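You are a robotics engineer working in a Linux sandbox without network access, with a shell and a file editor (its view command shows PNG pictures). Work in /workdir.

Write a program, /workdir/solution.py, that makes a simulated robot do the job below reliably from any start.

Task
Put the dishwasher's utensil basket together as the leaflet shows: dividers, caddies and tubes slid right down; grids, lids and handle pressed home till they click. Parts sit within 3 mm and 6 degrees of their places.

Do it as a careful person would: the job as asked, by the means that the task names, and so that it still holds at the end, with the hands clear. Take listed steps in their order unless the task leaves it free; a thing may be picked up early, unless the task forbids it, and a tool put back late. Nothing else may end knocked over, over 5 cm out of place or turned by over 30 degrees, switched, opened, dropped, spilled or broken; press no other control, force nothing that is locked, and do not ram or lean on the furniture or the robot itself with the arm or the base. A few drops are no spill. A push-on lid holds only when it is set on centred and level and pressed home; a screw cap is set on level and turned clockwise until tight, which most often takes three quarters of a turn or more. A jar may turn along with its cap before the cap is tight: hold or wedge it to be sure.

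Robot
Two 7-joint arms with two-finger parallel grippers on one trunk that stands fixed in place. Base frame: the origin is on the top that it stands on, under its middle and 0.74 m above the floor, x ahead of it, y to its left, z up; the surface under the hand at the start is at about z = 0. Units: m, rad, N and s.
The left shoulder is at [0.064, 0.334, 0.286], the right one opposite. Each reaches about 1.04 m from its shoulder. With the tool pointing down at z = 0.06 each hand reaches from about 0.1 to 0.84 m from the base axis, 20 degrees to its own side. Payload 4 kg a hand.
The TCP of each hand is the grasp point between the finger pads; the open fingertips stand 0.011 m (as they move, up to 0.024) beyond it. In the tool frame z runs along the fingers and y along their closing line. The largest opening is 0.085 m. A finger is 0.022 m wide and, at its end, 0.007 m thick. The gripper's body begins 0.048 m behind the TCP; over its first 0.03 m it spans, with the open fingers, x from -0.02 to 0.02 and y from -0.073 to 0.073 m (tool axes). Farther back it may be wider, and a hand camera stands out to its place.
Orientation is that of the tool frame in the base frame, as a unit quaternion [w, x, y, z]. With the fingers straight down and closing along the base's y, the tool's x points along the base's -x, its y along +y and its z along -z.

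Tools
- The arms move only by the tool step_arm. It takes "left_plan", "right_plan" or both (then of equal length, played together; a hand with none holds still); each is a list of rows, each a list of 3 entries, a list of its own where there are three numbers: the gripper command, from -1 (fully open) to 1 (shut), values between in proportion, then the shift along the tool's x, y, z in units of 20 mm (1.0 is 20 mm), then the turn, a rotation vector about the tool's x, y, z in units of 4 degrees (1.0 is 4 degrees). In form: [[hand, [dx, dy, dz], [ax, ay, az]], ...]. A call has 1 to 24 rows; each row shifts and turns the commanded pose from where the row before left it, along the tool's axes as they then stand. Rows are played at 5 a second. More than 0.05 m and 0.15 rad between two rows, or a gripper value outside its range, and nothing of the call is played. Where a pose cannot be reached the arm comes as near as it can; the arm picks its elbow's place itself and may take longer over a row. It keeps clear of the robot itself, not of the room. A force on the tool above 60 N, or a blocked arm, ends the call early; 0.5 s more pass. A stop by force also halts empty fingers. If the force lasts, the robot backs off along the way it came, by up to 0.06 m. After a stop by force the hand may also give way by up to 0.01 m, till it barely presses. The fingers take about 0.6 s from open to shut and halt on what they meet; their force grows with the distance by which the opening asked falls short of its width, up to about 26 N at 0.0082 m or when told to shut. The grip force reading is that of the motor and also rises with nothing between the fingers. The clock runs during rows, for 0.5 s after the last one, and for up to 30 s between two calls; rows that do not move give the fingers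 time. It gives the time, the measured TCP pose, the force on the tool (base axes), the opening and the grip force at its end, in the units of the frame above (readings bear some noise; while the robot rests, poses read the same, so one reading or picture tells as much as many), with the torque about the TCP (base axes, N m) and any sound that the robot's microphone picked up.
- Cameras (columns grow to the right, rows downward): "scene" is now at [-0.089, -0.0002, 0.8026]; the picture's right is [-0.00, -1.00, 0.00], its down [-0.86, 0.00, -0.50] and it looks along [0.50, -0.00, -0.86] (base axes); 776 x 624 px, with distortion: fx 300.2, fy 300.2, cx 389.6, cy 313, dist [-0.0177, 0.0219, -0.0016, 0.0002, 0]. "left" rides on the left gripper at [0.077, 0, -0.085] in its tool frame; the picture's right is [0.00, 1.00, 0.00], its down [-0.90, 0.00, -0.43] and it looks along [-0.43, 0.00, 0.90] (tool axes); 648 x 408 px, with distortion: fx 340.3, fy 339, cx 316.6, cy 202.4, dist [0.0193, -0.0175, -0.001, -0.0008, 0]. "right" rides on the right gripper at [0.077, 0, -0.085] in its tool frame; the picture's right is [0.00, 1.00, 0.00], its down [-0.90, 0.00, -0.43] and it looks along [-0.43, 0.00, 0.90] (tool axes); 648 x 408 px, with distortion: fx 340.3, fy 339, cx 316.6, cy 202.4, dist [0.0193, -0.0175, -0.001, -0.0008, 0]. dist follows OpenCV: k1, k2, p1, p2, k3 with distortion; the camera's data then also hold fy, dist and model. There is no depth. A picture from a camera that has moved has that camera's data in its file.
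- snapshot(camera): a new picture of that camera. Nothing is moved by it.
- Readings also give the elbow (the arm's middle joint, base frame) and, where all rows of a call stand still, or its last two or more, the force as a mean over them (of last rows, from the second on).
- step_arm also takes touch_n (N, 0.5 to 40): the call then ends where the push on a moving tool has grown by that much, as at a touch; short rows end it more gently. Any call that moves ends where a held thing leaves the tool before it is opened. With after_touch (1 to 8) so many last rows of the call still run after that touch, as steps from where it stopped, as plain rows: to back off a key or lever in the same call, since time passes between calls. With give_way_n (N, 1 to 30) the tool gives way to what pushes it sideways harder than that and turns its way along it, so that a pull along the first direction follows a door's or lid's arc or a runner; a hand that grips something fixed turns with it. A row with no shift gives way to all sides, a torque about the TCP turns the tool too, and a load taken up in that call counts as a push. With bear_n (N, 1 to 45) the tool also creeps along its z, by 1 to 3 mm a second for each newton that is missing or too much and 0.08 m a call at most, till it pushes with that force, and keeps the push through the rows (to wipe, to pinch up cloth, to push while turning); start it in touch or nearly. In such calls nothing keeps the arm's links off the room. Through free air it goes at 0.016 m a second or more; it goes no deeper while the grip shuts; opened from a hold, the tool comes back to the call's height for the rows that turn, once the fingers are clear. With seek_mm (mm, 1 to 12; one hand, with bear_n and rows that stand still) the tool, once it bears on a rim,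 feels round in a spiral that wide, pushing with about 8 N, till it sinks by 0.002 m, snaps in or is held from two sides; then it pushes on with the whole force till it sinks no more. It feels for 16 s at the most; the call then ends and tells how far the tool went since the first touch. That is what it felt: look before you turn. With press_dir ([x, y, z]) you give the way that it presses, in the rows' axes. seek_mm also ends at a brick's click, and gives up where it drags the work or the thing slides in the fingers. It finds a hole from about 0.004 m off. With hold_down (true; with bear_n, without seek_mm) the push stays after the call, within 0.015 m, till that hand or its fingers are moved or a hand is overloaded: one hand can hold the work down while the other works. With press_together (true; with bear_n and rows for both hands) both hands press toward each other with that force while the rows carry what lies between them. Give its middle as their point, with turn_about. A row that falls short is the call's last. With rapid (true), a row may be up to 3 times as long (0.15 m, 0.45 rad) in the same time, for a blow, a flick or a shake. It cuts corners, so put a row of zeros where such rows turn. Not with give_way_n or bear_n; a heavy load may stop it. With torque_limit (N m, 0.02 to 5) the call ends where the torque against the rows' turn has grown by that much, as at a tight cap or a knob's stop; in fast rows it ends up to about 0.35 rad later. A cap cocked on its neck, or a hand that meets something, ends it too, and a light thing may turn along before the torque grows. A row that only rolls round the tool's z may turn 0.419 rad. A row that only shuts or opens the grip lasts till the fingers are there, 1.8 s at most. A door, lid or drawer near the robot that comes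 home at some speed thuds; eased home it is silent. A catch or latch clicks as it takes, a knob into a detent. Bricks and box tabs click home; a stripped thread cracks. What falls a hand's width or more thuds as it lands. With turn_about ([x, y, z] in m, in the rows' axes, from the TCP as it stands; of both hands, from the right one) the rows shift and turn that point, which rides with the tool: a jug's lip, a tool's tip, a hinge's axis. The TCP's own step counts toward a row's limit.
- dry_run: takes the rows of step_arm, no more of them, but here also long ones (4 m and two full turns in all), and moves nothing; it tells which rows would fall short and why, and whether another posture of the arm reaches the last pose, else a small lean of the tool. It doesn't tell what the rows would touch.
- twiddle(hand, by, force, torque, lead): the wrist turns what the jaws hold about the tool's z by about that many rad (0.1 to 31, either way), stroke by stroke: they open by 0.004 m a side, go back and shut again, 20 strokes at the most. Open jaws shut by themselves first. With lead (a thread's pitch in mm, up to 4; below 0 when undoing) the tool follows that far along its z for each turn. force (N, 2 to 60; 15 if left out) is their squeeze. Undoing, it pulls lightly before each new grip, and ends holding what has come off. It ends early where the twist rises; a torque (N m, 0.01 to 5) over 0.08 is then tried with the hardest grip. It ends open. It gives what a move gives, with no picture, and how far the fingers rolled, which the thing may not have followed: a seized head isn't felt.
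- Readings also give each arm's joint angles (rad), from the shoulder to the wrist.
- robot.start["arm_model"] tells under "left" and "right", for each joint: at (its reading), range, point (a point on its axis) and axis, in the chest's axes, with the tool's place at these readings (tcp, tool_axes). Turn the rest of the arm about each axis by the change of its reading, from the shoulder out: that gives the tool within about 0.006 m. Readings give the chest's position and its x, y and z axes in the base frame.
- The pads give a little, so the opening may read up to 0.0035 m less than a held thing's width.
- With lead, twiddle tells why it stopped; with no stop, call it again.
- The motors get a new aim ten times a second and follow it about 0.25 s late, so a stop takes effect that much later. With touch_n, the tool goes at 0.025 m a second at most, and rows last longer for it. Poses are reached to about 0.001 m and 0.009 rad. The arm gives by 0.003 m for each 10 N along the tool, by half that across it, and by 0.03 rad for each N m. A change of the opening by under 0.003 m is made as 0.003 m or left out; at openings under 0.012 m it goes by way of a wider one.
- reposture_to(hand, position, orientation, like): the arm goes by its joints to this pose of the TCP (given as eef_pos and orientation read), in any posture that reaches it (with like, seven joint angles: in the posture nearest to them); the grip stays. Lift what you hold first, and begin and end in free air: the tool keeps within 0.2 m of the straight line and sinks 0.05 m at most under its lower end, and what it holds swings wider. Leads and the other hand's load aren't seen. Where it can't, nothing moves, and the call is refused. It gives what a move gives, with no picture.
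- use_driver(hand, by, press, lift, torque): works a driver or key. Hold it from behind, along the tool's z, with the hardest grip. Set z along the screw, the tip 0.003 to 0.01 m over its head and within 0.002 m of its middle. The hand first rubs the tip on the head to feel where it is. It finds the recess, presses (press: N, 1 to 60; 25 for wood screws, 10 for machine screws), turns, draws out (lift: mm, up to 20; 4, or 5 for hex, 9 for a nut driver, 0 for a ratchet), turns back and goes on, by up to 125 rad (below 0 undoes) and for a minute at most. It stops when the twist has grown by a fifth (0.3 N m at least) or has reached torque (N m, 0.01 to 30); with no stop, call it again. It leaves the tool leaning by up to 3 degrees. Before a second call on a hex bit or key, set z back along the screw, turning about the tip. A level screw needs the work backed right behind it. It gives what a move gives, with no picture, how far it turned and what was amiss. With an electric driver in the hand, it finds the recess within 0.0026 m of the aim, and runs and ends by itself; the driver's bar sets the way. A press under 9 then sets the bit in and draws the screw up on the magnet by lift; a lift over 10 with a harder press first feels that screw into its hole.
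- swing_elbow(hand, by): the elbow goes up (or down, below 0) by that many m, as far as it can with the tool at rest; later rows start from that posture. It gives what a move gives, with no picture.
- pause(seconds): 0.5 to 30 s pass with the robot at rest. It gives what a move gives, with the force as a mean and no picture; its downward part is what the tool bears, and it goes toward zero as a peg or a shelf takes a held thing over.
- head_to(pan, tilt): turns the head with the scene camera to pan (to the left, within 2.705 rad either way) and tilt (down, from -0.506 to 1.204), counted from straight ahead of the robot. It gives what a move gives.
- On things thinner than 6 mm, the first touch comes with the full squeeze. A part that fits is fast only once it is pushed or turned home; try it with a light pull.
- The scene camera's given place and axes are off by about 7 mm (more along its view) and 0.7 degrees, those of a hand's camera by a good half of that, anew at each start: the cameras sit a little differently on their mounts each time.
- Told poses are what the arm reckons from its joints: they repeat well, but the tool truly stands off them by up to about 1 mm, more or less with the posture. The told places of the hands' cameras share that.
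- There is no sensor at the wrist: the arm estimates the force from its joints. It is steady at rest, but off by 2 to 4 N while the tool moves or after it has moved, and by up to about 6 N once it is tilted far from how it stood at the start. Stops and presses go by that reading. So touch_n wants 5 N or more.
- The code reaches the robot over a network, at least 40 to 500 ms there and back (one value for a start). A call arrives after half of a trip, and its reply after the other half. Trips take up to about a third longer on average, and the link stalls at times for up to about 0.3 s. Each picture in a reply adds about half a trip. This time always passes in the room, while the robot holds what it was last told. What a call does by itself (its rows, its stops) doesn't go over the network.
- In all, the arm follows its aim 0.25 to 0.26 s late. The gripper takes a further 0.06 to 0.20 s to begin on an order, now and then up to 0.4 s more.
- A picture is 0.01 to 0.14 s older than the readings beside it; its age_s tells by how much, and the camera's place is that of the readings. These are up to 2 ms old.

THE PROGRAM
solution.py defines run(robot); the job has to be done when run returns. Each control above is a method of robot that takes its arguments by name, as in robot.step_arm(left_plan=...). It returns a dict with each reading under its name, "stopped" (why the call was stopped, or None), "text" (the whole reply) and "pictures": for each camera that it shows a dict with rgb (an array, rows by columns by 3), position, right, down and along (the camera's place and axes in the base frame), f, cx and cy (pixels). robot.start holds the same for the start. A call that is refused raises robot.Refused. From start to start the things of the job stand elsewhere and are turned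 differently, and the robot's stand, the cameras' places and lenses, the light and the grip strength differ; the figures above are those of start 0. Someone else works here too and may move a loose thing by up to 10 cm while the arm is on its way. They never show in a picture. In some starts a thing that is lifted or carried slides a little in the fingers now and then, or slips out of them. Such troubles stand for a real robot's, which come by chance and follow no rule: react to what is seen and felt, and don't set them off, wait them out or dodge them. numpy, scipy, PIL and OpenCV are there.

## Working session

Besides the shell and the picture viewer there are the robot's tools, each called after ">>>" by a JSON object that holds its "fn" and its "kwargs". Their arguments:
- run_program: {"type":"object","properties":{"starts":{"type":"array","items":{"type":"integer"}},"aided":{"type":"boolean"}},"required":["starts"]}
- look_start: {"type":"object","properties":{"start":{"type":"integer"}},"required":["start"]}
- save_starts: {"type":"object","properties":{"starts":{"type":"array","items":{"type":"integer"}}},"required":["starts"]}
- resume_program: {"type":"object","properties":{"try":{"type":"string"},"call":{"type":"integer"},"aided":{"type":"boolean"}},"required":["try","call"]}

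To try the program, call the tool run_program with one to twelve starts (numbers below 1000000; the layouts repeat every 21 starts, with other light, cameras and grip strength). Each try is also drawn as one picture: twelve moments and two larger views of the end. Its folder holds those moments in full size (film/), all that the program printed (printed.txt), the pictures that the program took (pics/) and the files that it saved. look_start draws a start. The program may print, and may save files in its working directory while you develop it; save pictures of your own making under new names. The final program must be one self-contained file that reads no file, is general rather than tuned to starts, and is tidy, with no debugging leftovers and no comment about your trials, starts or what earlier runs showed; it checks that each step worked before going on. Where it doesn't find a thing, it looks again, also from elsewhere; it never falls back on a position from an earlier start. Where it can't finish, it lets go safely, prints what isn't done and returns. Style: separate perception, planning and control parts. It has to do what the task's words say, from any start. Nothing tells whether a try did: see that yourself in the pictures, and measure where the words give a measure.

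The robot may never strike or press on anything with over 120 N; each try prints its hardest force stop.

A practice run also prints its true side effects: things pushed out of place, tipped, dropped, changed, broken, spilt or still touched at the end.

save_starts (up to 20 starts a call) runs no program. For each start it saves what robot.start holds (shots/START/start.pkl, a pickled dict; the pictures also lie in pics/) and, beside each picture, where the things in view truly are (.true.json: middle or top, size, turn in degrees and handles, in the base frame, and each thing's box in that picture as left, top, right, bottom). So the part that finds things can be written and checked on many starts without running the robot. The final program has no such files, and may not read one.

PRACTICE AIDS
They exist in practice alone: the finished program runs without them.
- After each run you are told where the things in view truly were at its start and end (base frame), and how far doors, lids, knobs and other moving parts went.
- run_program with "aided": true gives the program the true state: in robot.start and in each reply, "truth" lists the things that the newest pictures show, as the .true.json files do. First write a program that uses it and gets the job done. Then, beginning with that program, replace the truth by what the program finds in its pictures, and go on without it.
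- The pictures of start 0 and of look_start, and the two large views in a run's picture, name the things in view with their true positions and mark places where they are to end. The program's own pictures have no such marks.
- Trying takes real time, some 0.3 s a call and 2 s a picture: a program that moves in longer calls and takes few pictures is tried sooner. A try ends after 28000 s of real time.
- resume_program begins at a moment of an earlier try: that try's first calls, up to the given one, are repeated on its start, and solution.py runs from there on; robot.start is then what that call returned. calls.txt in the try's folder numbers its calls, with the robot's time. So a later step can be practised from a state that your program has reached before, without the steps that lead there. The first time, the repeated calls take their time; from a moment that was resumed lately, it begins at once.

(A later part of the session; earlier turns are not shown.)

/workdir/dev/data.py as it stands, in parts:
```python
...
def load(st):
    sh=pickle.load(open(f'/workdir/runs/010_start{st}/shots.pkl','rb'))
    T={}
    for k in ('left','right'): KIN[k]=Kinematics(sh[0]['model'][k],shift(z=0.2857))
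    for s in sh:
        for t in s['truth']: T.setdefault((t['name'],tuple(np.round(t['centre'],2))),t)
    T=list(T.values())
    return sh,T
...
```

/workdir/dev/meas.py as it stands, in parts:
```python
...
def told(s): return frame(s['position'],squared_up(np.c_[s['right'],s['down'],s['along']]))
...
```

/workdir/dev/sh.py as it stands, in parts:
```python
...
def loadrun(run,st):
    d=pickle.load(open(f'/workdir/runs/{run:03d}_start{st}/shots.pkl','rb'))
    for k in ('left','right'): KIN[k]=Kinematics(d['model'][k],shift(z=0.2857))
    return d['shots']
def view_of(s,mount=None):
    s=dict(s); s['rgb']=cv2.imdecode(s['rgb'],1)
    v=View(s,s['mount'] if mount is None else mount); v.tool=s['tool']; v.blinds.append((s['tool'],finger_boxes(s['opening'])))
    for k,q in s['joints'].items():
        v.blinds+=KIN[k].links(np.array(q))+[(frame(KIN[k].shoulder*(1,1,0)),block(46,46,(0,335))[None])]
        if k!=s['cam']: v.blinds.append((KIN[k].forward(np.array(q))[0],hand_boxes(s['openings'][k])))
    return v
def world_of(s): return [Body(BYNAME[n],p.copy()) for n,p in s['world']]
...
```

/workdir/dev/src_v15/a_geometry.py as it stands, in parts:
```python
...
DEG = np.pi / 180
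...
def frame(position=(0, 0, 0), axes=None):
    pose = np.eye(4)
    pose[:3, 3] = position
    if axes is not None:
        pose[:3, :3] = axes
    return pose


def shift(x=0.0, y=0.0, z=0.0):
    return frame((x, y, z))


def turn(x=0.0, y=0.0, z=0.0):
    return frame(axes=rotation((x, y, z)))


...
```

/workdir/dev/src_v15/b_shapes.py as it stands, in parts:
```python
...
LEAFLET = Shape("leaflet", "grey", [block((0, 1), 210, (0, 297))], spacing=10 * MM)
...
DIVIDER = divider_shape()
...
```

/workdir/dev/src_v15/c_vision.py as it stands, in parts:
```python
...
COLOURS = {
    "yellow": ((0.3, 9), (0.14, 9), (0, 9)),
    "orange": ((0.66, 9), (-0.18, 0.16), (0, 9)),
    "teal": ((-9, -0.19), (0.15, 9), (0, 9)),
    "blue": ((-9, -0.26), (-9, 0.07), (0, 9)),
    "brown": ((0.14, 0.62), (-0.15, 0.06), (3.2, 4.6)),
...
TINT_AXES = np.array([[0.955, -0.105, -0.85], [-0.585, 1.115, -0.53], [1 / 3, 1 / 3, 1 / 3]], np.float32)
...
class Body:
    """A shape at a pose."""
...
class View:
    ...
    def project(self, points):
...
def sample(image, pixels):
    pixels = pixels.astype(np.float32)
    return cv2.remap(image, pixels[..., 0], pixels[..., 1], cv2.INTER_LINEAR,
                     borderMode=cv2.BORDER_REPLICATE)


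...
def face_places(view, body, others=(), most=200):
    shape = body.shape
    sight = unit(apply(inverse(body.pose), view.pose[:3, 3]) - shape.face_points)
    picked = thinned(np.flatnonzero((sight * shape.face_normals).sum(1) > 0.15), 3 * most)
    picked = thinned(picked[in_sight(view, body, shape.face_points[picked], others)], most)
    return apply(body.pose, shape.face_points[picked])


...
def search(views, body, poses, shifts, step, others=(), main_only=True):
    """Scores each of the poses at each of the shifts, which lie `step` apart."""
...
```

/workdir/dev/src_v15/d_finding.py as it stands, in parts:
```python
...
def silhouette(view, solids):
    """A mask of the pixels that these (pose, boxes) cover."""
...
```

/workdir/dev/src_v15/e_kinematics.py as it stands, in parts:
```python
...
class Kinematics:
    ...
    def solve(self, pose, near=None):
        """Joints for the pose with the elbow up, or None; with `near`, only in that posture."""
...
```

```bash
cd /workdir/dev; cat src/i_arm.py; grep -n "def finger_boxes" -A14 src/b_shapes.py; grep -n "colours\|tints\|View(" src/*.py | grep -v "^src/c_vision" | cut -c1-170
```

```text
from h_ways import *  #DEV


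# ======================================================================
# Control: one arm
# ======================================================================

TOUCH = 8.0


class Trouble(Exception):
    """A step didn't work at this place; the job looks there and tries anew."""

    def __init__(self, text, place=None):
        super().__init__(text)
        self.place = place


class Arm:
    def __init__(self, robot, readings, name):
        self.robot, self.readings, self.name = robot, readings, name
        chest = frame(readings["chest position"], np.transpose(readings["chest axes"]))
        self.kinematics = Kinematics(readings["arm_model"][name], chest)
        self.load, self.grip = None, None       # the body in the fingers, and how it is held
        self.command, self.clicked = -1.0, False
        self.mount, self.camera = np.eye(4), np.eye(4)
        told = self.picture().told
        self.aim, self.camera = self.pose, inverse(self.pose) @ told

    def read(self, key):
        return np.array(self.readings[f"{self.name}_{key}"])

    @property
    def pose(self):
        return frame(self.read("eef_pos"), Rotation.from_quat(np.roll(self.read("orientation"), -1)).as_matrix())

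    @property
    def joints(self):
        return self.read("joint angles")

    @property
    def opening(self):
        return float(self.read("opening"))

    @property
    def held(self):
        """The load's pose in the tool frame."""
        return inverse(self.grip.pose)

    def has_between_pads(self, width):
        return max(0.4 * width, width - 6 * MM) < self.opening < width + 3 * MM

    def call(self, control, **arguments):
        """Runs one of the robot's controls; tells why it stopped short, or None."""
        reply = getattr(self.robot, control)(**arguments)
        self.readings.update(reply)
        self.clicked |= any(sound in str(reply.get("heard")) for sound in ("snap", "click"))
        note_reply(self, control, arguments, reply)  #LOG
        if reply["stopped"]:
            self.aim = self.pose
        if self.load:
            self.load.pose = self.pose @ self.held
            if self.opening < self.grip.width and not self.has_between_pads(self.grip.width):
                lost, self.load = self.load, None
                raise Slipped(lost)
        return reply["stopped"]

    def play(self, rows, **options):
        return self.call("step_arm", **{f"{self.name}_plan": rows}, **options)

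    def move(self, *goals, stride=25 * MM, **options):
        """Goes straight from goal to goal; tells why it stopped short, or None."""
        poses = [self.aim]
        for goal in goals:
            start = poses[-1]
            distance, angle = gap_between(start, goal)
            count = int(max(distance, angle * 0.2) / stride - 1e-6) + 1
            poses += [blend(start, goal, (k + 1) / count) for k in range(count)]
        steps = [inverse(before) @ after for before, after in zip(poses, poses[1:])]
        rows = [[self.command, (step[:3, 3] / 0.02).tolist(), (rotation_vector(step) / (4 * DEG)).tolist()]
                for step in steps]
        for first in range(0, len(rows), 24):
            self.aim = poses[min(first + 24, len(rows))]
            stopped = self.play(rows[first:first + 24], **options)
            if stopped:
                return stopped
        return None

    def feel(self, *goals, stride=5 * MM, touch=TOUCH):
        """Like move, but slowly and only up to a touch."""
        return self.move(*goals, stride=stride, touch_n=touch)

    def rise(self, height, **options):
        return self.move(shift(z=height) @ self.aim, **options)

    def swing(self, joints, goal):
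        """Goes by the joints to the goal; tells why it stopped short, or None."""
        orientation = np.roll(Rotation.from_matrix(goal[:3, :3]).as_quat(), 1)
        start, self.aim = self.aim, goal
        try:
            return self.call("reposture_to", hand=self.name, position=goal[:3, 3].tolist(),
                             orientation=orientation.tolist(), like=joints.tolist())
        except self.robot.Refused as refusal:
            note("refused", refusal)  #LOG
            self.aim = start
            return str(refusal)

    def set_fingers(self, opening):
        command = float(np.clip(1 - 2 * opening / WIDEST, -1, 1))
        if command != self.command:
            self.command = command
            self.play([[command, [0, 0, 0], [0, 0, 0]]] * 3)

    def press(self, limit):
        """Pushes down, from a touch, till a click or that force, and eases off again; gives the lowest pose."""
        start, depth = self.aim, 0.0
        while not self.clicked and abs(self.read("ft_force")[2]) < limit and depth < 24 * MM:
            depth += 2 * MM
            self.rise(-2 * MM, stride=1 * MM)
        lowest = self.pose
        self.move(shift(z=2 * MM) @ start, stride=4 * MM)
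        return lowest

    def picture(self):
        self.call("pause", seconds=0.5)
        reply = self.robot.snapshot(camera=self.name)
        view = View(reply["pictures"][self.name], self.mount)
        view.tool = view.told @ inverse(self.camera)
        note_picture(self, reply, view)  #LOG
        return view


class Slipped(Trouble):
    def __init__(self, body):
        super().__init__(f"the {body.shape.name} slipped out of the fingers", body.middle * (1, 1, 0))
        self.body = body


# ======================================================================
# Control: getting about
# ======================================================================

class Pilot:
    def __init__(self, space):
        self.space = space

    def travel(self, arm, goal):
        """Takes the hand up, across and down to the goal."""
        distance, angle = gap_between(arm.aim, goal)
        if not (distance < 0.05 and angle < 0.25 and self.space.goes_straight(arm, goal)):
            self.swing_to(arm, self.space.raised(arm, goal))
            self.ensure_room(arm, goal)
        for _ in range(2):
            if np.allclose(arm.aim, goal) or not arm.feel(goal, touch=10.0):
                break
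        distance, angle = gap_between(arm.pose, goal)
        if distance > 5 * MM or angle > 3 * DEG:
            arm.rise(20 * MM)
            raise Trouble(f"the {arm.name} hand was held up on its way", goal[:3, 3])

    def swing_to(self, arm, goal):
        lifted = self.space.raised(arm, arm.aim, arm.joints)
        if lifted is not arm.aim:
            arm.move(lifted)
        for pieces in (1, 2, 5):
            route = self.space.route(arm, goal)
            note_route(arm, route)  #LOG
            if route is None:
                break
            legs = zip([arm.joints, *route], route)
            route = [joints for ends in legs for joints in np.linspace(*ends, pieces + 1)[1:]]
            poses = [*(arm.kinematics.forward(joints)[0] for joints in route[:-1]), goal]
            if not any(map(arm.swing, route, poses)):
                return
        raise Trouble(f"the {arm.name} arm finds no way to its goal")

    def ensure_room(self, arm, goal, without=()):
        """Turns down a goal that has shifted since it was planned, if the arm would now meet something there."""
        obstacles = [TABLE, MAST, *self.space.thing_solids(without)]
        joints = arm.kinematics.solve(goal, arm.joints)
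        note_room(self.space, arm, joints, obstacles)  #LOG
        if joints is not None and not self.space.stands_clear(arm, joints, obstacles, arm.opening, -6 * MM):
            raise Trouble(f"the {arm.name} arm has no room at its goal")

    def park(self, arm):
        if gap_between(arm.aim, park_pose(arm))[0] > 0.01:
            self.travel(arm, park_pose(arm))

    def make_way_for(self, arm):
        """Parks the other arm; if this one hems that in, this one first."""
        other = self.space.other(arm)
        try:
            self.park(other)
        except Slipped:
            raise
        except Trouble:
            self.park(arm)
            self.park(other)

    def picture(self, arm):
        """A picture from where the hand is, with the robot's own parts marked as hiding."""
        view, other = arm.picture(), self.space.other(arm)
        view.blinds = [(view.tool, finger_boxes(arm.opening)), (other.pose, hand_boxes(other.opening))]
        view.blinds += [(solid.pose, solid.boxes) for solid in (MAST, *map(base_solid, self.space.arms))]
        view.blinds += [link for each in self.space.arms for link in each.kinematics.links(each.joints)]
        return view

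    def picture_from(self, arm, pose):
        self.travel(arm, pose)
        return self.picture(arm)
223:def finger_boxes(opening):
224-    """Pads, finger backs, knuckles and links in the tool frame."""
225-    gap, tip = opening / 2 / MM, fingertip(opening) / MM
226-    boxes = []
227-    for side in (-1, 1):
228-        span = lambda inner, outer: (side * inner, side * outer)
229-        boxes += [block(11.3, span(gap, gap + 7.5), (tip - 38, tip)),
230-                  block(8, span(gap, gap + 13.5), (tip - 44, tip - 4)),
231-                  block(14, span(gap + 3, gap + 19), (tip - 54, tip - 39)),
232-                  block(14, span(gap + 3, gap + 27), (tip - 56, tip - 46)),
233-                  block(20, span(max(gap - 8, 3), min(gap + 38, 73)), (tip - 72, tip - 52))]
234-    return np.array(boxes)
235-
236-
237-def hand_boxes(opening):
src/a_geometry.py:3:Perception fits models of the parts to the edges and colours in the hands' pictures.
src/b_shapes.py:81:        self.name, self.colours, self.perforated = name, (colour,), bool(plates)
src/b_shapes.py:104:        whole.colours, whole.pieces = tuple(dict.fromkeys(self.colours + other.colours)), [*self.pieces, (other, pose)]
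src/d_finding.py:64:        mask, likeness = silhouette(view, [(body.pose, body.shape.hull)]), view.likeness(body.shape.colours)
src/d_finding.py:83:        likeness = view.likeness(shape.colours) * (view.texture if shape.perforated else 1)
src/d_finding.py:125:    fills = [sample(view.likeness(body.shape.colours), view.project(places)[None])[0]
src/d_finding.py:361:    likeness = view.likeness(shape.colours) * (view.texture if shape.perforated else 1)
src/d_finding.py:365:    telling = beyond([body for body in known if body.shape is LEAFLET or body.shape.colours[0] in shape.colours])
src/d_finding.py:368:    elif "dark" in shape.colours:
src/i_arm.py:127:        view = View(reply["pictures"][self.name], self.mount)
```

```bash
cd /workdir/dev; cat src/k_fitter.py
```

```text
from j_scout import *  #DEV


# ======================================================================
# Control: taking hold and letting go
# ======================================================================

class Handler:
    def __init__(self, world, space, pilot):
        self.world, self.space, self.pilot = world, space, pilot

    def see(self, views, body):
        """Updates the pose of a thing that is about where it was; tells whether the views show it there."""
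        others = [other for other in self.world.things if other is not body]
        standing = body in self.world.assembly
        if standing:
            self.world.put(body, levelled(body.pose))
        seen, merit = follow(views, body, others, STANDING if standing else STILL if is_upright(body) else LYING)
        if body.shape in (CADDY, TUBE) and not standing and merit > 0.7 * LIKELY:
            turned, turned_merit = check_turn(views, seen, others)
            side_on = abs(body.pose[:3, 2] @ views[-1].tool[:3, 2]) < 0.7
            angle = gap_between(seen.pose, turned.pose)[1]
            if turned_merit > merit + CLEARLY * side_on and angle > 4 * DEG:
                if len(views) == 1 and angle > 45 * DEG:
                    note("one view turns it by", round(angle / DEG), round(merit, 2), round(turned_merit, 2), off_truth(turned))  #LOG
                    return False
                seen, merit = turned, turned_merit
        STATE['host'] = merit  #LOG
        if not standing or merit < LIKELY:  #LOG
            note("see", body.shape.name, round(merit, 2), tw(body.pose, seen.pose), off_truth(seen))  #LOG
        if merit < LIKELY + 0.1 * (not standing):
            return False
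        self.world.put(body, seen.pose)
        return True

    def see_from_aside(self, arm, body):
        """A picture of the body from another side than the hand's camera is on."""
        obstacles, side = self.space.obstacles(arm), heading(arm.aim)
        poses = (look_pose(arm, body.middle, side + turned * DEG, 55 * DEG, 0.3)
                 for turned in (60, -60, 120, -120, 180))
        return [self.pilot.picture_from(arm, pose)
                for pose in islice((pose for pose in poses if self.space.reachable(arm, pose, obstacles)), 1)]

    def close_in(self, arm, body, grip, earlier_views=()):
        """Brings the open hand before the body, as a last look shows it."""
        start, views = body.pose, list(earlier_views)
        for _ in range(3):
            before = body.pose
            views.append(self.pilot.picture_from(arm, body.pose @ grip.backed()))
            if not self.see(views, body):
                views += self.see_from_aside(arm, body) if len(views) == 1 else []
                if not self.see(views, body):
                    raise Trouble(f"the {body.shape.name} isn't where it was", body.middle)
            distance, angle = gap_between(start @ grip.pose, body.pose @ grip.pose)
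            if distance > 12 * MM or angle > 12 * DEG:
                raise Trouble(f"the {body.shape.name} isn't as it was")
            distance, angle = gap_between(before @ grip.pose, body.pose @ grip.pose)
            if distance < 2.5 * MM and angle < 3 * DEG:
                break
        self.pilot.travel(arm, body.pose @ grip.backed())

    @staticmethod
    def straddle(arm, goal, grip):
        """Gets the fingers over a thing that is barely narrower than they open: one goes first and nudges it."""
        tip = shift(0, grip.opening / 2, fingertip(grip.opening))
        rolled = tip @ turn(x=6 * DEG) @ inverse(tip)
        outside = goal @ shift(y=4 * MM) @ rolled
        arm.feel(outside @ shift(z=-25 * MM), outside @ shift(z=-6 * MM))
        arm.feel(outside @ shift(z=4 * MM), stride=1 * MM)
        nudged = frame(-7 * MM * goal[:3, 1]) @ arm.aim
        arm.feel(nudged, nudged @ inverse(rolled), stride=2 * MM, touch=12.0)

    def take_hold(self, arm, body, grip, earlier_views=()):
        arm.set_fingers(grip.opening)
        self.close_in(arm, body, grip, earlier_views)
        self.pilot.ensure_room(arm, body.pose @ grip.backed(0.1), [body])
        start, goal = arm.aim, body.pose @ grip.pose
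        if grip.opening - grip.width < 5 * MM:
            self.straddle(arm, goal, grip)
        else:
            arm.feel(goal)
        if gap_between(arm.pose, goal)[0] < 6 * MM:
            arm.set_fingers(grip.width - 12 * MM)
            note("gripped", arm.opening, tw(goal, arm.pose))  #LOG
            if arm.has_between_pads(grip.width):
                arm.load, arm.grip = body, grip
                return
        note("missed", arm.opening, tw(goal, arm.pose))  #LOG
        arm.set_fingers(grip.opening)
        arm.move(start, stride=12 * MM)
        raise Trouble(f"the fingers didn't close on the {body.shape.name}", body.middle)

    def pick(self, pick):
        self.pilot.make_way_for(pick.arm)
        self.take_hold(pick.arm, pick.part, pick.grip)
        pick.arm.rise(20 * MM, stride=7 * MM)

    def draw_out(self, pick):
        """Takes a part out of its slot, going by where the basket is seen."""
        arm, basket = pick.arm, self.world.basket
        self.pilot.make_way_for(arm)
        self.take_hold(arm, basket, replace(pick.grip, pose=inverse(basket.pose) @ pick.part.pose @ pick.grip.pose))
        arm.load, arm.grip = pick.part, pick.grip
        arm.rise(HANDLING[pick.part.shape].mouth + 10 * MM, stride=7 * MM)

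    def see_held(self, arm, views):
        """Updates how the load lies in the hand; tells whether the views show it."""
        body, tool = arm.load, views[0].tool
        merit = see_in_hand(views, body, arm.held, self.world.things)
        STATE['held'] = merit  #LOG
        if merit > LIKELY:
            self.update_grip(arm, tool)
        body.pose = tool @ arm.held
        return merit > LIKELY

    @staticmethod
    def update_grip(arm, tool):
        """Goes by where the load was last seen, with the tool at this pose."""
        arm.grip = arm.grip.slid_to(inverse(between_pads(arm.load, inverse(tool) @ arm.load.pose, arm.held)))

    @staticmethod
    def let_go(arm, share=1.0):
        """Opens the fingers a little and draws them off."""
        body, grip, arm.load = arm.load, arm.grip, None
        arm.set_fingers(grip.width + 10 * MM)
        arm.move(frame(share * body.pose[:3, :3] @ grip.retreat) @ arm.aim, stride=12 * MM)

    def set_down(self, arm, goal):
        """Lowers the load to the table."""
        self.pilot.make_way_for(arm)
        self.see_held(arm, [self.pilot.picture_from(arm, shift(z=30 * MM) @ goal @ arm.grip.pose)])
        self.pilot.ensure_room(arm, shift(z=6 * MM) @ goal @ arm.grip.pose)
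        arm.feel(*(shift(z=height) @ goal @ arm.grip.pose for height in (20 * MM, -8 * MM)), stride=2 * MM)
        arm.rise(1 * MM)
        self.let_go(arm)

    def set_down_below(self, arm):
        """Lowers the load onto whatever is under it."""
        arm.feel(shift(z=-arm.load.middle[2]) @ arm.aim)
        self.let_go(arm)

    def hand_over(self, arm, placing):
        taker, part = self.space.other(arm), arm.load
        self.pilot.make_way_for(arm)
        self.pilot.travel(arm, placing.goal @ arm.grip.pose)
        taker.set_fingers(placing.taking.opening)
        waiting = part.pose @ placing.taking.backed(2)
        views = [self.pilot.picture(arm), self.pilot.picture_from(taker, waiting)]
        if HANDLING[part.shape].plate:      # both hands' cameras may see it edge-on
            views += self.see_from_aside(taker, part)
            self.pilot.travel(taker, waiting)
        self.see_held(arm, views)
        taker.feel(part.pose @ placing.taking.backed())
        try:
            self.take_hold(taker, part, placing.taking, views)
        except Trouble:
            self.update_grip(arm, arm.pose)
            raise
        self.let_go(arm, share=2)

    def drag(self, pick, move):
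        """Bears on a part with the shut fingers and draws it along the table."""
        arm, part = pick.arm, pick.part
        self.pilot.make_way_for(arm)
        arm.set_fingers(0)
        self.close_in(arm, part, pick.grip)
        arm.feel(*(shift(z=height) @ part.pose @ pick.grip.pose for height in (8 * MM, -25 * MM)), stride=2 * MM)
        note("  bearing", arm.read("ft_force"), arm.pose[:3, 3])  #LOG
        arm.move(frame(move) @ arm.aim, stride=3 * MM, bear_n=8.0, press_dir=(-arm.aim[2, :3]).tolist())
        note("  bearing", arm.read("ft_force"), arm.pose[:3, 3])  #LOG
        arm.aim = arm.pose
        part.pose = frame(move) @ part.pose
        arm.rise(40 * MM)

    def slide_basket(self, pick, goal):
        arm, basket = pick.arm, self.world.basket
        self.pilot.make_way_for(arm)
        self.take_hold(arm, basket, pick.grip)
        start = basket.pose
        arm.feel(goal @ pick.grip.pose, touch=12.0)
        self.let_go(arm)
        reached, basket.pose = basket.pose, start
        self.world.put(basket, reached)
        self.see([self.pilot.picture(arm)], basket)
        note("slid", round(STATE['host'], 2), tw(goal, basket.pose))  #LOG

    def pour(self, arm, tools):
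        """Takes the held basket through these poses of the tool, and back at the height of the last one."""
        self.pilot.travel(arm, tools[0])
        for tool in tools[1:]:
            self.swing_with(arm, tool)
            arm.picture()  #LOG
        for tool in tools[-4::-2]:
            self.swing_with(arm, shift(z=max(0.0, (tools[-1] - tool)[2, 3])) @ tool)

    @staticmethod
    def swing_with(arm, goal):
        joints = arm.kinematics.solve(goal, arm.joints)
        if joints is None or arm.swing(joints, goal):
            arm.feel(goal, touch=20.0)


# ======================================================================
# Control: putting a part into its seat
# ======================================================================

# Shifts of the aim, in the part's x and y, for one try after another.
TRIES = np.array([(0, 0), (0, 0), (1, 0), (-1, 0), (0, 1), (0, -1), (2, 0), (-2, 0)]) * MM


class Fitter:
    def __init__(self, world, space, pilot, handler):
        self.world, self.space, self.pilot, self.handler = world, space, pilot, handler

    def agree_on_basket(self, views):
        """Brings the views in line with one another by the basket, which they all show."""
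        world, told = self.world, [view.pose for view in views]
        others = [body for body in world.things if body is not world.basket]
        for _ in range(2):
            seen = Body(world.basket.shape, levelled(world.basket.pose))
            merit = register(views, seen, others)
            STATE['host'] = merit  #LOG
            if merit > LIKELY + 0.1:
                return world.put(world.basket, seen.pose)
            note("basket?", round(merit, 2), tw(world.basket.pose, seen.pose))  #LOG
            for view, pose in zip(views, told):
                view.pose = pose
            self.handler.see(views, world.basket)
        raise Trouble("the basket isn't where it was", world.basket.middle)

    def see_host(self, views, seat):
        self.agree_on_basket(views)
        if seat.on:
            seat.on.part.pose = self.world.basket.pose @ seat.on.pose
            fit_alone(views, seat.on.part, self.world.things, HANGING, REGISTERED)

    def look_at_work(self, cameras, seat):
        """Sees the held part and its seat's host in the same pictures; gives the part's pose."""
        world, arm, part, host = self.world, cameras[0], cameras[0].load, self.world.host(seat)
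        views = [self.pilot.picture(each) for each in cameras]
        held, before = arm.held, host.pose  #LOG
        self.see_host(views, seat)
        views[0].tool = tool = views[0].pose @ inverse(arm.camera @ arm.mount)
        if not (self.handler.see_held(arm, views) and arm.grip.seating):
            arm.grip = replace(arm.grip, seating=False)
            arm.feel(shift(z=60 * MM) @ arm.aim, touch=15.0)
            raise Trouble(f"the {part.shape.name} isn't held as it was")
        seen = Body(host.shape, host.pose)
        fit(views, {part: Play(tool, in_hand_spread(part)), seen: Play(seen.pose, HANGING if seat.on else STANDING)},
            [body for body in world.things if body is not host], work_spreads(views))
        world.put(host, seen.pose)
        note("work", np.round([STATE['held'], STATE['host']], 2), "held", tw(held, inverse(tool) @ part.pose), "host", tw(before, host.pose))  #LOG
        return part.pose

    def line_up(self, cameras, seat, wanted, key):
        """Brings the held part to the wanted pose, which is given in the frame of the seat's host."""
        arm, host = cameras[0], self.world.host(seat)
        for leeway in np.arange(0.6, 1.1, 0.1) * MM:
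            pose = self.look_at_work(cameras, seat)
            miss = twist_between(pose @ key, host.pose @ wanted @ key)
            note("  miss", tw(wanted @ key, inverse(host.pose) @ pose @ key))  #LOG
            turned = np.abs(miss[3:]).max() > (0.6 if HANDLING[arm.load.shape].plate else 1.2) * DEG
            if not turned and np.abs(miss[:2]).max() < leeway and abs(miss[2]) < 1.2 * MM:
                break
            arm.feel(host.pose @ wanted @ inverse(pose) @ arm.aim if turned else frame(miss[:3].round(3)) @ arm.aim)

    def post_watcher(self, arm, ready, seated):
        """Brings the other hand's camera to see the held part at its seat; gives the hands that look."""
        watcher, shape = self.space.other(arm), arm.load.shape
        points = [HANDLING[shape].key + 8 * MM * corners_of(np.array([[-1] * 3, [1] * 3])), corners_of(shape.bounds)]
        watcher.set_fingers(WIDEST)
        poses = self.space.watch_poses(watcher, apply(ready, np.concatenate(points)), seated @ arm.grip.pose)
        for pose in islice(poses, 3):
            with suppress(Trouble):
                self.pilot.travel(watcher, pose)
                note("  watcher", np.round(pose[:3, 3], 2))  #LOG
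                return [arm, watcher]
        note("  watcher", False)  #LOG
        self.pilot.park(watcher)
        return [arm]

    def put_in(self, arm, seat, goal):
        """Lines the held part up with its seat and slides it down; gives the hands that look on."""
        host, handling = self.world.host(seat), HANDLING[seat.shape]
        mouth, camera_side = handling.mouth, arm.grip.pose[1, 0] > 0
        key = (HALF_TURN if handling.plate and not camera_side else np.eye(4)) @ frame(handling.key)

        def place(height, along=0.0, tilt=0.0, out=0.0):
            return shift(z=height) @ goal @ key @ shift(out, along) @ turn(x=-tilt) @ inverse(key)

        corner_first = (-1.3 * MM, 4 * DEG) if handling.plate else (0.0, 0.0)
        ready, aside = place(mouth + 5 * MM, *corner_first), 4 * MM * handling.railed
        high = place(CARRY_HEIGHT - (host.pose @ goal)[2, 3], *corner_first, out=aside)
        entry = [place(mouth - 5 * MM)]
        if handling.plate:
            entry = [place(mouth - 1.5 * MM, *corner_first), place(mouth - 4 * MM, 0.7 * MM, 4 * DEG),
                     place(mouth - 8 * MM, 1.2 * MM, 4 * DEG), place(mouth - 9 * MM, 0.8 * MM)]
        self.pilot.make_way_for(arm)
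        self.pilot.travel(arm, host.pose @ high @ arm.grip.pose)
        cameras = self.post_watcher(arm, host.pose @ ready, host.pose @ goal)
        way_down = [high, place(mouth + 5 * MM, *corner_first, out=aside)]
        for change in TRIES:
            self.look_at_work(cameras, seat)
            self.pilot.ensure_room(arm, host.pose @ goal @ arm.grip.pose)
            arm.feel(*(host.pose @ pose @ arm.grip.pose for pose in way_down))
            way_down = way_down[-1:]
            self.line_up(cameras, seat, ready, key)
            lined_up, base = arm.aim, shift(*change) @ inverse(host.pose @ ready) @ arm.aim
            stopped = arm.feel(*(host.pose @ pose @ base for pose in (ready, *entry)), stride=1 * MM)
            note("  entry", stopped and stopped[:30], tw(goal, inverse(host.pose) @ arm.pose @ arm.held))  #LOG
            if not stopped and self.slide_down(arm, host.pose @ goal @ key, key):
                return cameras
            arm.move(shift(z=(lined_up - arm.aim)[2, 3] + 4 * MM) @ arm.aim, stride=5 * MM)
        raise Trouble(f"the {seat.shape.name} doesn't go in", host.middle)

    @staticmethod
    def slide_down(arm, key_goal, key):
        """Lowers the part till it stands on something; tells whether it has gone in."""
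        def height():
            return (arm.load.pose @ key - key_goal)[2, 3]

        for _ in range(3):
            if height() < 12 * MM or not arm.feel(shift(z=8 * MM - height()) @ arm.aim, stride=4 * MM):
                arm.feel(shift(z=-10 * MM - height()) @ arm.aim, stride=1 * MM)
            note("  down", round(height() / MM, 1), arm.read("ft_force"))  #LOG
            if height() < 3.5 * MM:
                return True
            if height() > HANDLING[arm.load.shape].mouth - 15 * MM:
                return False
        return height() < 20 * MM

    def confirm(self, views, seat, part):
        """Notes the seat as filled if the part has clicked or the views show it right down."""
        world, host = self.world, self.world.host(seat)
        self.see_host(views, seat)
        home = min((host.pose @ seat.pose @ way for way in HANDLING[part.shape].turns),
                   key=lambda pose: gap_between(pose, part.pose)[1])
        merit = see_in_seat(views, part, home, world.things)
        note("  seat", round(merit, 2), np.round(self.world.offset(seat, part) / ((MM,) * 3 + (DEG,) * 3), 1), off_truth(part))  #LOG
        if not (seat.clicked or merit > (FAINT if part.shape is DIVIDER else LIKELY) and world.is_home(seat, part)):
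            raise Trouble(f"the {part.shape.name} isn't home", part.middle)
        world.fill(seat, part)

    @staticmethod
    @contextmanager
    def listening(arm, seat):
        """Takes a click that is heard meanwhile as the seat's."""
        arm.clicked = False
        try:
            yield
        finally:
            seat.clicked |= arm.clicked and HANDLING[seat.shape].clicks

    def mount(self, arm, placing):
        part, seat, clicks = arm.load, placing.seat, HANDLING[arm.load.shape].clicks
        with self.listening(arm, seat):
            cameras = self.put_in(arm, seat, placing.goal)
            if clicks:
                arm.press(32.0)
                note("  pressed", arm.clicked)  #LOG
            self.handler.let_go(arm, share=1.15)
        if clicks and not seat.clicked:
            raise Trouble(f"the {part.shape.name} didn't click", part.middle)
        self.confirm([self.pilot.picture(each) for each in cameras], seat, part)

    def press_home(self, pick, seat):
        """Presses on the top of a part that sits loosely in its seat, with the fingers shut."""
        arm, part, shape = pick.arm, pick.part, pick.part.shape
        self.pilot.make_way_for(arm)
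        arm.set_fingers(0)
        self.pilot.travel(arm, part.pose @ pick.grip.backed())
        start, top = arm.aim, (-23.5 * MM * (shape is CADDY) - 10.5 * MM * (shape is TUBE), 0, shape.bounds[1, 2])
        touching = frame(apply(part.pose, top), start[:3, :3]) @ shift(z=-fingertip(0))
        with self.listening(arm, seat):
            arm.feel(shift(z=15 * MM) @ touching, shift(z=-15 * MM) @ touching, stride=2 * MM)
            lowest = arm.press(32.0 if HANDLING[shape].clicks else 15.0)
            note("  pressed on", arm.clicked, round(((lowest - touching)[2, 3] + self.world.offset(seat, part)[2]) / MM, 1))  #LOG
            arm.move(start, stride=12 * MM)
        if (touching - lowest)[2, 3] > self.world.offset(seat, part)[2] + 6 * MM:
            raise Trouble(f"no {shape.name} is to be felt in its seat", part.middle)
```

```bash
cd /workdir/dev; cat > cc3.py <<'EOF'
from sh import *
import re,os
done={}
for d in sorted(glob.glob('/workdir/runs/*_start*/shots.pkl'))[::-1]:
    m=re.search(r'(\d+)_start(\d+)',d); run,st=int(m[1]),int(m[2])
    if st not in done and run>=15: done[st]=run
out=[]
for st,run in sorted(done.items()):
    sh=loadrun(run,st)
    if len(sh)<18 or sh[0]['t']>5: continue
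    k0=next((k for k,s in enumerate(sh) if s['world'] and len(s['world'])>3),None)
    if k0 is None: continue
    w=world_of(sh[k0])
    if st==128:
        for t in sh[3]['truth']:
            if 'divider' in t['name']:
                w.append(Body(DIVIDER,shift(*t['centre'])@turn(z=t['yaw']*DEG)@frame(-DIVIDER.middle)))
    for k in range(0,k0):
        s=sh[k]
        if k<2:
            s=dict(s); s['tool']=None
            rgb=cv2.imdecode(s['rgb'],1); v=None
        else: v=view_of(s); rgb=v.rgb; 
        if v is None:
            v2=view_of(next(x for x in sh[2:] if x['cam']==s['cam'])); v2.pose=v2.told
            mask=cv2.erode(silhouette(v2,v2.blinds[:1]),np.ones((25,25)))>0
        else:
            p=v.pose; v.pose=v.told
            mask=cv2.erode(silhouette(v,v.blinds[:1]),np.ones((25,25)))>0; v.pose=p
        sm=cv2.GaussianBlur(rgb.astype(np.float32),(0,0),0.8)
        big=cv2.GaussianBlur(sm,(0,0),1.3)
        fm=np.median(np.log(big[mask]+0.5)@TINT_AXES.T,0)
        pixels=big[::4,::4].reshape(-1,3); tints=(np.log(pixels[pixels.min(1)>25])@TINT_AXES[:2].T).astype(np.float16)
        cl={}
        if v is not None:
          if k<10: 
            m=next(x for x in sh[k0:] if x['cam']==s['cam'])['mount'] if any(x['cam']==s['cam'] for x in sh[k0:]) else None
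            if m is None: continue
            v.pose=v.told@m
          for b in w:
            if b.shape is LEAFLET: continue
            pl=face_places(v,b,w,most=200)
            if len(pl)>60: cl.setdefault(b.shape.name,[]).append((b.shape.colours[0],sample(sm,v.project(pl)[None])[0]))
        out.append(dict(st=st,cam=s['cam'],k=k,fm=fm,tints=tints,cl=cl))
pickle.dump(out,open('cc3.pkl','wb'))
EOF
time python3 cc3.py
cat > cc4.py <<'EOF'
from sh import *
out=pickle.load(open('cc3.pkl','rb'))
def grey(t,usual,gain=0.8):
    t=t.astype(np.float32); cast=usual
    for _ in range(8):
        w=np.exp(-0.5*(((t-cast)/(0.05,0.025))**2).sum(1)); cast=usual+gain*w@(t-usual)/(w.sum()+1)
    return cast
def like(px,col,cast):
    g=np.exp(np.linalg.solve(TINT_AXES,np.r_[cast,0])); t=(np.log(px/g+10)@TINT_AXES.T).T
    return np.prod([0.5+0.5*np.tanh(np.minimum(v-lo,hi-v)/s) for v,(lo,hi),s in zip(t,COLOURS[col],(0.05,0.025,0.15))],0).mean(),np.median(t,1)
fing={}
for o in out: fing.setdefault((o['st'],o['cam']),[]).append(o['fm'][:2])
def f2c(f,off=(-0.03,-0.02)): return np.array([0.73,0.9])*f+off
opts={'old':lambda o:grey(o['tints'],np.array([0.1,0.035])),
 'first':lambda o:f2c(fing[o['st'],o['cam']][0]),
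 'median':lambda o:f2c(np.median(fing[o['st'],o['cam']],0)),
 'each':lambda o:f2c(o['fm'][:2]),
 'first+grey':lambda o:grey(o['tints'],f2c(fing[o['st'],o['cam']][0])),
 'first+grey.5':lambda o:grey(o['tints'],f2c(fing[o['st'],o['cam']][0]),0.5),
}
res={}
for n,f in opts.items():
    for o in out:
        if not o['cl']: continue
        c=f(o)
        for name,l in o['cl'].items():
            for col,px in l:
                a,t=like(px,col,c); res.setdefault(name,{}).setdefault(n,[]).append(np.r_[a,t,o['st']])
for name in res:
    print(name)
    for n in opts:
        a=np.array(res[name][n]); print(f'   {n:13s} like mean {a[:,0].mean():.3f} q2% {np.quantile(a[:,0],0.02):.2f} q10% {np.quantile(a[:,0],0.1):.2f} 128: {a[a[:,4]==128,0].mean():.2f} tint',np.round(a[:,1:4].mean(0),3),'sd',[round(x,3) for x in a[a[:,4]!=128,1:4].std(0).tolist()])
EOF
time python3 cc4.py 2>&1 | grep -v Warn
```

```text
  a=np.array(res[name][n]); print(f'   {n:13s} like mean {a[:,0].mean():.3f} q2% {np.quantile(a[:,0],0.02):.2f} q10% {np.quantile(a[:,0],0.1):.2f} 128: {a[a[:,4]==128,0].mean():.2f} tint',np.round(a[:,1:4].mean(0),3),'sd',[round(x,3) for x in a[a[:,4]!=128,1:4].std(0).tolist()])
  ret = ret.dtype.type(ret / rcount)
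caddy
   old           like mean 0.869 q2% 0.56 q10% 0.74 128: 0.89 tint [-0.49  0.35  3.94] sd [0.091, 0.047, 0.177]
   first         like mean 0.857 q2% 0.55 q10% 0.73 128: 0.88 tint [-0.47  0.38  3.94] sd [0.089, 0.047, 0.177]
   median        like mean 0.867 q2% 0.56 q10% 0.74 128: 0.88 tint [-0.49  0.36  3.94] sd [0.089, 0.046, 0.177]
   each          like mean 0.870 q2% 0.57 q10% 0.76 128: 0.88 tint [-0.49  0.36  3.94] sd [0.089, 0.047, 0.177]
   first+grey    like mean 0.869 q2% 0.57 q10% 0.74 128: 0.88 tint [-0.49  0.36  3.94] sd [0.088, 0.047, 0.177]
   first+grey.5  like mean 0.864 q2% 0.56 q10% 0.73 128: 0.88 tint [-0.48  0.36  3.94] sd [0.088, 0.047, 0.177]
tray
   old           like mean 0.723 q2% 0.38 q10% 0.54 128: nan tint [ 0.29 -0.02  4.34] sd [0.031, 0.011, 0.145]
   first         like mean 0.704 q2% 0.37 q10% 0.52 128: nan tint [0.32 0.   4.34] sd [0.023, 0.008, 0.145]
   median        like mean 0.727 q2% 0.38 q10% 0.54 128: nan tint [ 0.29 -0.02  4.34] sd [0.021, 0.009, 0.145]
   each          like mean 0.725 q2% 0.39 q10% 0.54 128: nan tint [ 0.29 -0.02  4.34] sd [0.021, 0.011, 0.145]
   first+grey    like mean 0.722 q2% 0.38 q10% 0.54 128: nan tint [ 0.29 -0.01  4.34] sd [0.023, 0.009, 0.145]
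   first+grey.5  like mean 0.717 q2% 0.37 q10% 0.53 128: nan tint [ 0.3  -0.01  4.34] sd [0.022, 0.008, 0.145]
divider
   old           like mean 0.701 q2% 0.16 q10% 0.48 128: 0.40 tint [0.03 0.01 4.74] sd [0.032, 0.02, 0.174]
   first         like mean 0.656 q2% 0.16 q10% 0.41 128: 0.51 tint [0.06 0.03 4.74] sd [0.026, 0.018, 0.174]
   median        like mean 0.707 q2% 0.20 q10% 0.48 128: 0.53 tint [0.04 0.01 4.74] sd [0.027, 0.017, 0.174]
   each          like mean 0.705 q2% 0.20 q10% 0.47 128: 0.53 tint [0.03 0.01 4.74] sd [0.033, 0.016, 0.174]
   first+grey    like mean 0.704 q2% 0.18 q10% 0.48 128: 0.52 tint [0.03 0.01 4.74] sd [0.027, 0.019, 0.174]
   first+grey.5  like mean 0.688 q2% 0.18 q10% 0.46 128: 0.52 tint [0.04 0.02 4.74] sd [0.026, 0.018, 0.174]
handle
   old           like mean 0.645 q2% 0.28 q10% 0.47 128: 0.48 tint [ 0.01 -0.01  4.08] sd [0.074, 0.012, 0.147]
   first         like mean 0.602 q2% 0.28 q10% 0.44 128: 0.55 tint [0.04 0.01 4.08] sd [0.069, 0.012, 0.147]
   median        like mean 0.649 q2% 0.30 q10% 0.49 128: 0.60 tint [ 0.02 -0.01  4.08] sd [0.068, 0.011, 0.147]
   each          like mean 0.649 q2% 0.30 q10% 0.49 128: 0.59 tint [ 0.01 -0.01  4.08] sd [0.071, 0.014, 0.147]
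   first+grey    like mean 0.648 q2% 0.30 q10% 0.48 128: 0.58 tint [ 0.02 -0.    4.08] sd [0.071, 0.011, 0.147]
   first+grey.5  like mean 0.629 q2% 0.29 q10% 0.46 128: 0.57 tint [0.03 0.   4.08] sd [0.07, 0.011, 0.147]
basket
   old           like mean 0.831 q2% 0.51 q10% 0.70 128: 0.46 tint [-0.03  0.01  4.5 ] sd [0.025, 0.01, 0.173]
   first         like mean 0.744 q2% 0.46 q10% 0.60 128: 0.70 tint [-0.    0.03  4.5 ] sd [0.016, 0.009, 0.173]
   median        like mean 0.839 q2% 0.57 q10% 0.71 128: 0.81 tint [-0.02  0.01  4.5 ] sd [0.014, 0.009, 0.173]
   each          like mean 0.844 q2% 0.58 q10% 0.72 128: 0.82 tint [-0.03  0.01  4.5 ] sd [0.017, 0.009, 0.173]
   first+grey    like mean 0.830 q2% 0.55 q10% 0.70 128: 0.81 tint [-0.02  0.01  4.5 ] sd [0.015, 0.008, 0.173]
   first+grey.5  like mean 0.798 q2% 0.52 q10% 0.66 128: 0.76 tint [-0.01  0.02  4.5 ] sd [0.014, 0.009, 0.173]
tube
   old           like mean 0.914 q2% 0.64 q10% 0.80 128: 0.83 tint [1.07 0.03 4.21] sd [0.066, 0.018, 0.154]
   first         like mean 0.919 q2% 0.67 q10% 0.80 128: 0.87 tint [1.11 0.05 4.21] sd [0.062, 0.018, 0.153]
   median        like mean 0.921 q2% 0.67 q10% 0.81 128: 0.89 tint [1.09 0.04 4.21] sd [0.06, 0.018, 0.154]
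   each          like mean 0.917 q2% 0.67 q10% 0.81 128: 0.88 tint [1.08 0.04 4.21] sd [0.057, 0.019, 0.154]
   first+grey    like mean 0.916 q2% 0.67 q10% 0.81 128: 0.89 tint [1.08 0.04 4.21] sd [0.06, 0.017, 0.154]
   first+grey.5  like mean 0.920 q2% 0.67 q10% 0.81 128: 0.89 tint [1.09 0.04 4.21] sd [0.06, 0.017, 0.154]
spoon grid
   old           like mean 0.908 q2% 0.55 q10% 0.69 128: 0.83 tint [0.63 0.27 4.71] sd [0.068, 0.038, 0.233]
   first         like mean 0.921 q2% 0.56 q10% 0.72 128: 0.93 tint [0.66 0.29 4.71] sd [0.064, 0.04, 0.233]
   median        like mean 0.911 q2% 0.54 q10% 0.70 128: 0.92 tint [0.64 0.27 4.71] sd [0.063, 0.039, 0.233]
   each          like mean 0.909 q2% 0.53 q10% 0.70 128: 0.92 tint [0.63 0.27 4.71] sd [0.062, 0.04, 0.233]
   first+grey    like mean 0.913 q2% 0.55 q10% 0.70 128: 0.92 tint [0.63 0.28 4.71] sd [0.064, 0.038, 0.233]
   first+grey.5  like mean 0.917 q2% 0.56 q10% 0.71 128: 0.92 tint [0.65 0.28 4.71] sd [0.063, 0.039, 0.233]
fork grid
   old           like mean 0.889 q2% 0.44 q10% 0.65 128: 0.93 tint [-0.54 -0.06  4.44] sd [0.132, 0.013, 0.228]
   first         like mean 0.876 q2% 0.43 q10% 0.63 128: 0.90 tint [-0.5  -0.04  4.44] sd [0.121, 0.013, 0.228]
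   median        like mean 0.887 q2% 0.43 q10% 0.65 128: 0.92 tint [-0.53 -0.06  4.44] sd [0.121, 0.013, 0.228]
   each          like mean 0.889 q2% 0.43 q10% 0.65 128: 0.92 tint [-0.53 -0.06  4.44] sd [0.128, 0.014, 0.228]
   first+grey    like mean 0.889 q2% 0.43 q10% 0.65 128: 0.91 tint [-0.54 -0.06  4.44] sd [0.129, 0.012, 0.228]
   first+grey.5  like mean 0.883 q2% 0.43 q10% 0.64 128: 0.91 tint [-0.52 -0.05  4.44] sd [0.124, 0.012, 0.228]
caddy lid
   old           like mean 0.822 q2% 0.52 q10% 0.66 128: 0.64 tint [-0.05 -0.02  4.22] sd [0.051, 0.01, 0.153]
   first         like mean 0.820 q2% 0.54 q10% 0.65 128: 0.76 tint [-0.02  0.    4.22] sd [0.033, 0.006, 0.153]
   median        like mean 0.833 q2% 0.56 q10% 0.68 128: 0.79 tint [-0.04 -0.02  4.22] sd [0.035, 0.006, 0.153]
   each          like mean 0.832 q2% 0.54 q10% 0.66 128: 0.79 tint [-0.04 -0.02  4.22] sd [0.039, 0.007, 0.153]
   first+grey    like mean 0.835 q2% 0.55 q10% 0.68 128: 0.78 tint [-0.05 -0.01  4.22] sd [0.043, 0.009, 0.153]
   first+grey.5  like mean 0.833 q2% 0.55 q10% 0.67 128: 0.78 tint [-0.03 -0.01  4.22] sd [0.036, 0.006, 0.153]
real	0m28.823s
user	0m26.696s
sys	0m2.076s

real	0m12.692s
user	0m12.742s
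sys	0m0.108s
```

```bash
cd /workdir/dev; cat > cc5.py <<'EOF'
import glob,re,collections
for f in sorted(glob.glob('/workdir/runs/0[234]*_start*/log.txt')):
    for line in open(f):
        if ' world ' in line:
            t=float(line.split()[0]); names=re.findall(r' ([a-z ]+)\(',line.split(' world')[1]); c=collections.Counter(n.strip() for n in names)
            want={'basket':1,'leaflet':1,'tray':2,'caddy':2,'tube':2,'spoon grid':2,'fork grid':2,'caddy lid':2,'divider':2,'handle':1}
            miss={k:v-c[k] for k,v in want.items() if c[k]<v}
            if miss and t<260: print(f.split('/')[3],t,miss)
            break
EOF
python3 cc5.py
cat > cc6.py <<'EOF'
from sh import *
for run,st in ((44,122),(44,130)):
    sh=loadrun(run,st); rec={}
    for k,s in enumerate(sh[2:150]):
        v=view_of(s); v.pose=v.told
        mask=cv2.erode(silhouette(v,v.blinds[:1]),np.ones((25,25)))>0
        sm=cv2.GaussianBlur(v.rgb.astype(np.float32),(0,0),1.5)
        fm=np.median(np.log(sm[mask]+0.5)@TINT_AXES.T,0)
        rec.setdefault((s['cam'],s['load'] is not None and bool(s['load']),round(s['opening'],2)),[]).append(np.r_[fm,mask.sum()])
    for k in sorted(rec): a=np.array(rec[k]); print(st,k,len(a),np.round(np.median(a,0),3),np.round(a.std(0)[:2],3))
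EOF
python3 cc6.py; cat exp/resume.py | head -40; cat mock.py | head -40
```

```text
020_start16 138.6 {'tray': 1}
021_start16 155.1 {'tray': 1}
026_start30 154.9 {'tray': 1}
031_start6 137.1 {'tray': 1}
037_start2 163.5 {'tray': 1}
038_start6 136.7 {'tray': 1}
039_start109 154.2 {'tray': 1}
044_start128 171.7 {'tray': 2, 'divider': 2}
122 ('left', False, 0.01) 2 [    0.06     0.06     3.73 32280.  ] [0.01 0.01]
122 ('left', False, 0.02) 4 [    0.07     0.09     3.49 35047.  ] [0.03 0.01]
122 ('left', False, 0.03) 3 [    0.06     0.07     3.54 36006.  ] [0.07 0.01]
122 ('left', False, 0.04) 2 [    0.09     0.07     3.86 35816.  ] [0. 0.]
122 ('left', False, 0.05) 1 [    0.05     0.11     3.49 34506.  ] [0. 0.]
122 ('left', False, 0.07) 2 [    0.09     0.08     3.51 28350.  ] [0.01 0.  ]
122 ('left', False, 0.08) 33 [    0.08     0.07     3.49 20481.  ] [0.03 0.01]
122 ('left', False, 0.09) 12 [    0.08     0.07     3.63 20349.  ] [0.01 0.01]
122 ('left', True, 0.0) 9 [    0.07     0.06     3.72 28604.  ] [0. 0.]
122 ('left', True, 0.01) 4 [    0.15     0.08     3.59 29674.  ] [0.05 0.02]
122 ('left', True, 0.02) 2 [    0.09     0.07     3.61 35847.  ] [0. 0.]
122 ('left', True, 0.06) 6 [    0.08     0.08     3.52 32991.  ] [0.01 0.01]
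122 ('right', False, 0.02) 5 [    0.19     0.06     3.14 33361.  ] [0.02 0.01]
122 ('right', False, 0.03) 6 [    0.29     0.04     3.14 35796.  ] [0.07 0.01]
122 ('right', False, 0.04) 2 [    0.2      0.07     3.29 35605.  ] [0.01 0.  ]
122 ('right', False, 0.05) 2 [    0.16     0.09     3.19 34273.5 ] [0. 0.]
122 ('right', False, 0.08) 12 [    0.22     0.07     3.25 20355.  ] [0.01 0.01]
122 ('right', False, 0.09) 20 [    0.19     0.05     3.41 20209.  ] [0.01 0.01]
122 ('right', True, 0.01) 14 [    0.19     0.06     3.05 29426.  ] [0.06 0.02]
122 ('right', True, 0.02) 6 [    0.17     0.06     3.25 35706.  ] [0. 0.]
122 ('right', True, 0.03) 1 [    0.38     0.07     2.89 35914.  ] [0. 0.]
130 ('left', False, 0.01) 2 [    0.11     0.06     3.85 30902.  ] [0. 0.]
130 ('left', False, 0.02) 3 [    0.11     0.08     3.76 34179.  ] [0.04 0.  ]
130 ('left', False, 0.03) 3 [    0.1      0.07     3.78 34315.  ] [0.05 0.01]
130 ('left', False, 0.07) 2 [    0.14     0.07     3.7  27083.  ] [0.03 0.  ]
130 ('left', False, 0.08) 12 [    0.14     0.07     3.71 19614.  ] [0.02 0.01]
130 ('left', False, 0.09) 45 [    0.12     0.07     3.78 19454.  ] [0.01 0.01]
130 ('left', True, 0.0) 5 [    0.11     0.06     3.81 27196.  ] [0. 0.]
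130 ('left', True, 0.01) 6 [    0.17     0.08     3.64 28281.  ] [0.05 0.02]
130 ('left', True, 0.05) 1 [    0.12     0.06     4.01 33705.  ] [0. 0.]
130 ('left', True, 0.06) 3 [    0.1      0.08     3.79 31454.  ] [0.01 0.  ]
130 ('right', False, 0.02) 5 [    0.06     0.09     3.22 31999.  ] [0.03 0.01]
130 ('right', False, 0.03) 7 [    0.17     0.06     3.32 34334.  ] [0.04 0.02]
130 ('right', False, 0.04) 2 [    0.08     0.09     3.52 33916.  ] [0.04 0.  ]
130 ('right', False, 0.07) 1 [    0.06     0.07     3.4  27337.  ] [0. 0.]
130 ('right', False, 0.08) 2 [    0.1      0.07     3.42 21027.5 ] [0.02 0.01]
130 ('right', False, 0.09) 28 [    0.11     0.09     3.43 19399.  ] [0.02 0.01]
130 ('right', True, 0.01) 17 [    0.07     0.09     3.21 28231.  ] [0.07 0.01]
130 ('right', True, 0.06) 4 [    0.05     0.08     3.42 31192.  ] [0. 0.]
def restore(robot, run, st, k):
    d = pickle.load(open(f'/workdir/runs/{run:03d}_start{st}/shots.pkl', 'rb')); s = d['shots'][k]
    start = dict(robot.start); start['arm_model'] = d['model']
    start.update(robot.pause(seconds=0.5)); robot.start = start
    job = STATE['job'] = Job(robot); w = job.world
    by = {x.name: x for x in (BASKET, DIVIDER, HANDLE, CADDY, TUBE, SPOON_GRID, FORK_GRID, LID, TRAY, LEAFLET)}
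    w.things = [Body(by[n], p.copy()) for n, p in s['world']]; w.basket = w.things[0]
    for seat, f in zip(w.seats, s['seats']):
        if f and HANDLING[seat.shape].railed:
            seat.part = min([b for b in w.things if b.shape.name == seat.shape.name], key=lambda b: np.linalg.norm(b.pose[:3, 3] - (w.basket.pose @ seat.pose)[:3, 3]))
        elif f:
            p = Body(seat.shape, w.host(seat).pose @ seat.pose); w.things.append(p); w.fill(seat, p)
    for arm in job.arms:
        arm.mount = [x['mount'] for x in d['shots'] if x['cam'] == arm.name][-1]
        arm.command = float(np.clip(1 - 2 * arm.opening / WIDEST, -1, 1))
    job.space.unknown = []; job.scout.first_look = lambda: None
    job.scout.azimuth = s.get('azimuth', 0)
    return job
def run(robot):
    np.set_printoptions(suppress=True, linewidth=200)
    try:
        RES = eval(open('/workdir/dev/resume.txt').read())
        job = restore(robot, *RES[:3])
        if len(RES) > 3: job.doubtful_place = np.array(RES[3])
        if 'INJ' in globals(): INJ['done'].add(sum(s.part is not None for s in job.world.seats))
        experiment(job)
    except Exception:
        note(traceback.format_exc()); print(traceback.format_exc()[-400:])
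    finally:
        pickle.dump(dict(shots=SH, model=robot.start['arm_model']), open('shots.pkl', 'wb'))
from sh import *
class MockArm:
    def __init__(s,name,shot):
        s.name=name; s.kinematics=KIN[name]; s.joints=np.array(shot['joints'][name]); s.opening=shot['openings'][name]; s.load=None; s.grip=None
        s.pose=s.aim=s.kinematics.forward(s.joints)[0]
        s.camera=frame((0.077,0,-0.085),squared_up(np.column_stack([[0,1,0],[-0.9,0,-0.43],[-0.43,0,0.9]])))
    @property
    def held(s): return inverse(s.grip.pose)
def mock(shot):
    w=World(); w.things=world_of(shot); w.basket=w.things[0]
    sp=Space(w,[MockArm(n,shot) for n in ('left','right')]); sp.unknown=[]
    return w,sp,Planner(w,sp)
def why(sp,arm,poses,opening,without):
    obs=sp.obstacles(arm,without,parked=True); j=None
    for n,pose in enumerate(poses):
        j=arm.kinematics.solve(pose,j)
        if j is None: return f'no ik at {n}'
        for i,s in enumerate(arm_solids(arm,j,opening)):
            for k,o in enumerate(obs+[base_solid(arm)]*(i>1)):
                if s.meets(o): return f'pose {n} solid {i} obstacle {k}/{len(obs)} at {np.round((o.low+o.high)/2,2)} sep {s.gap(o)*1e3:.1f}'
    return 'ok'
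```

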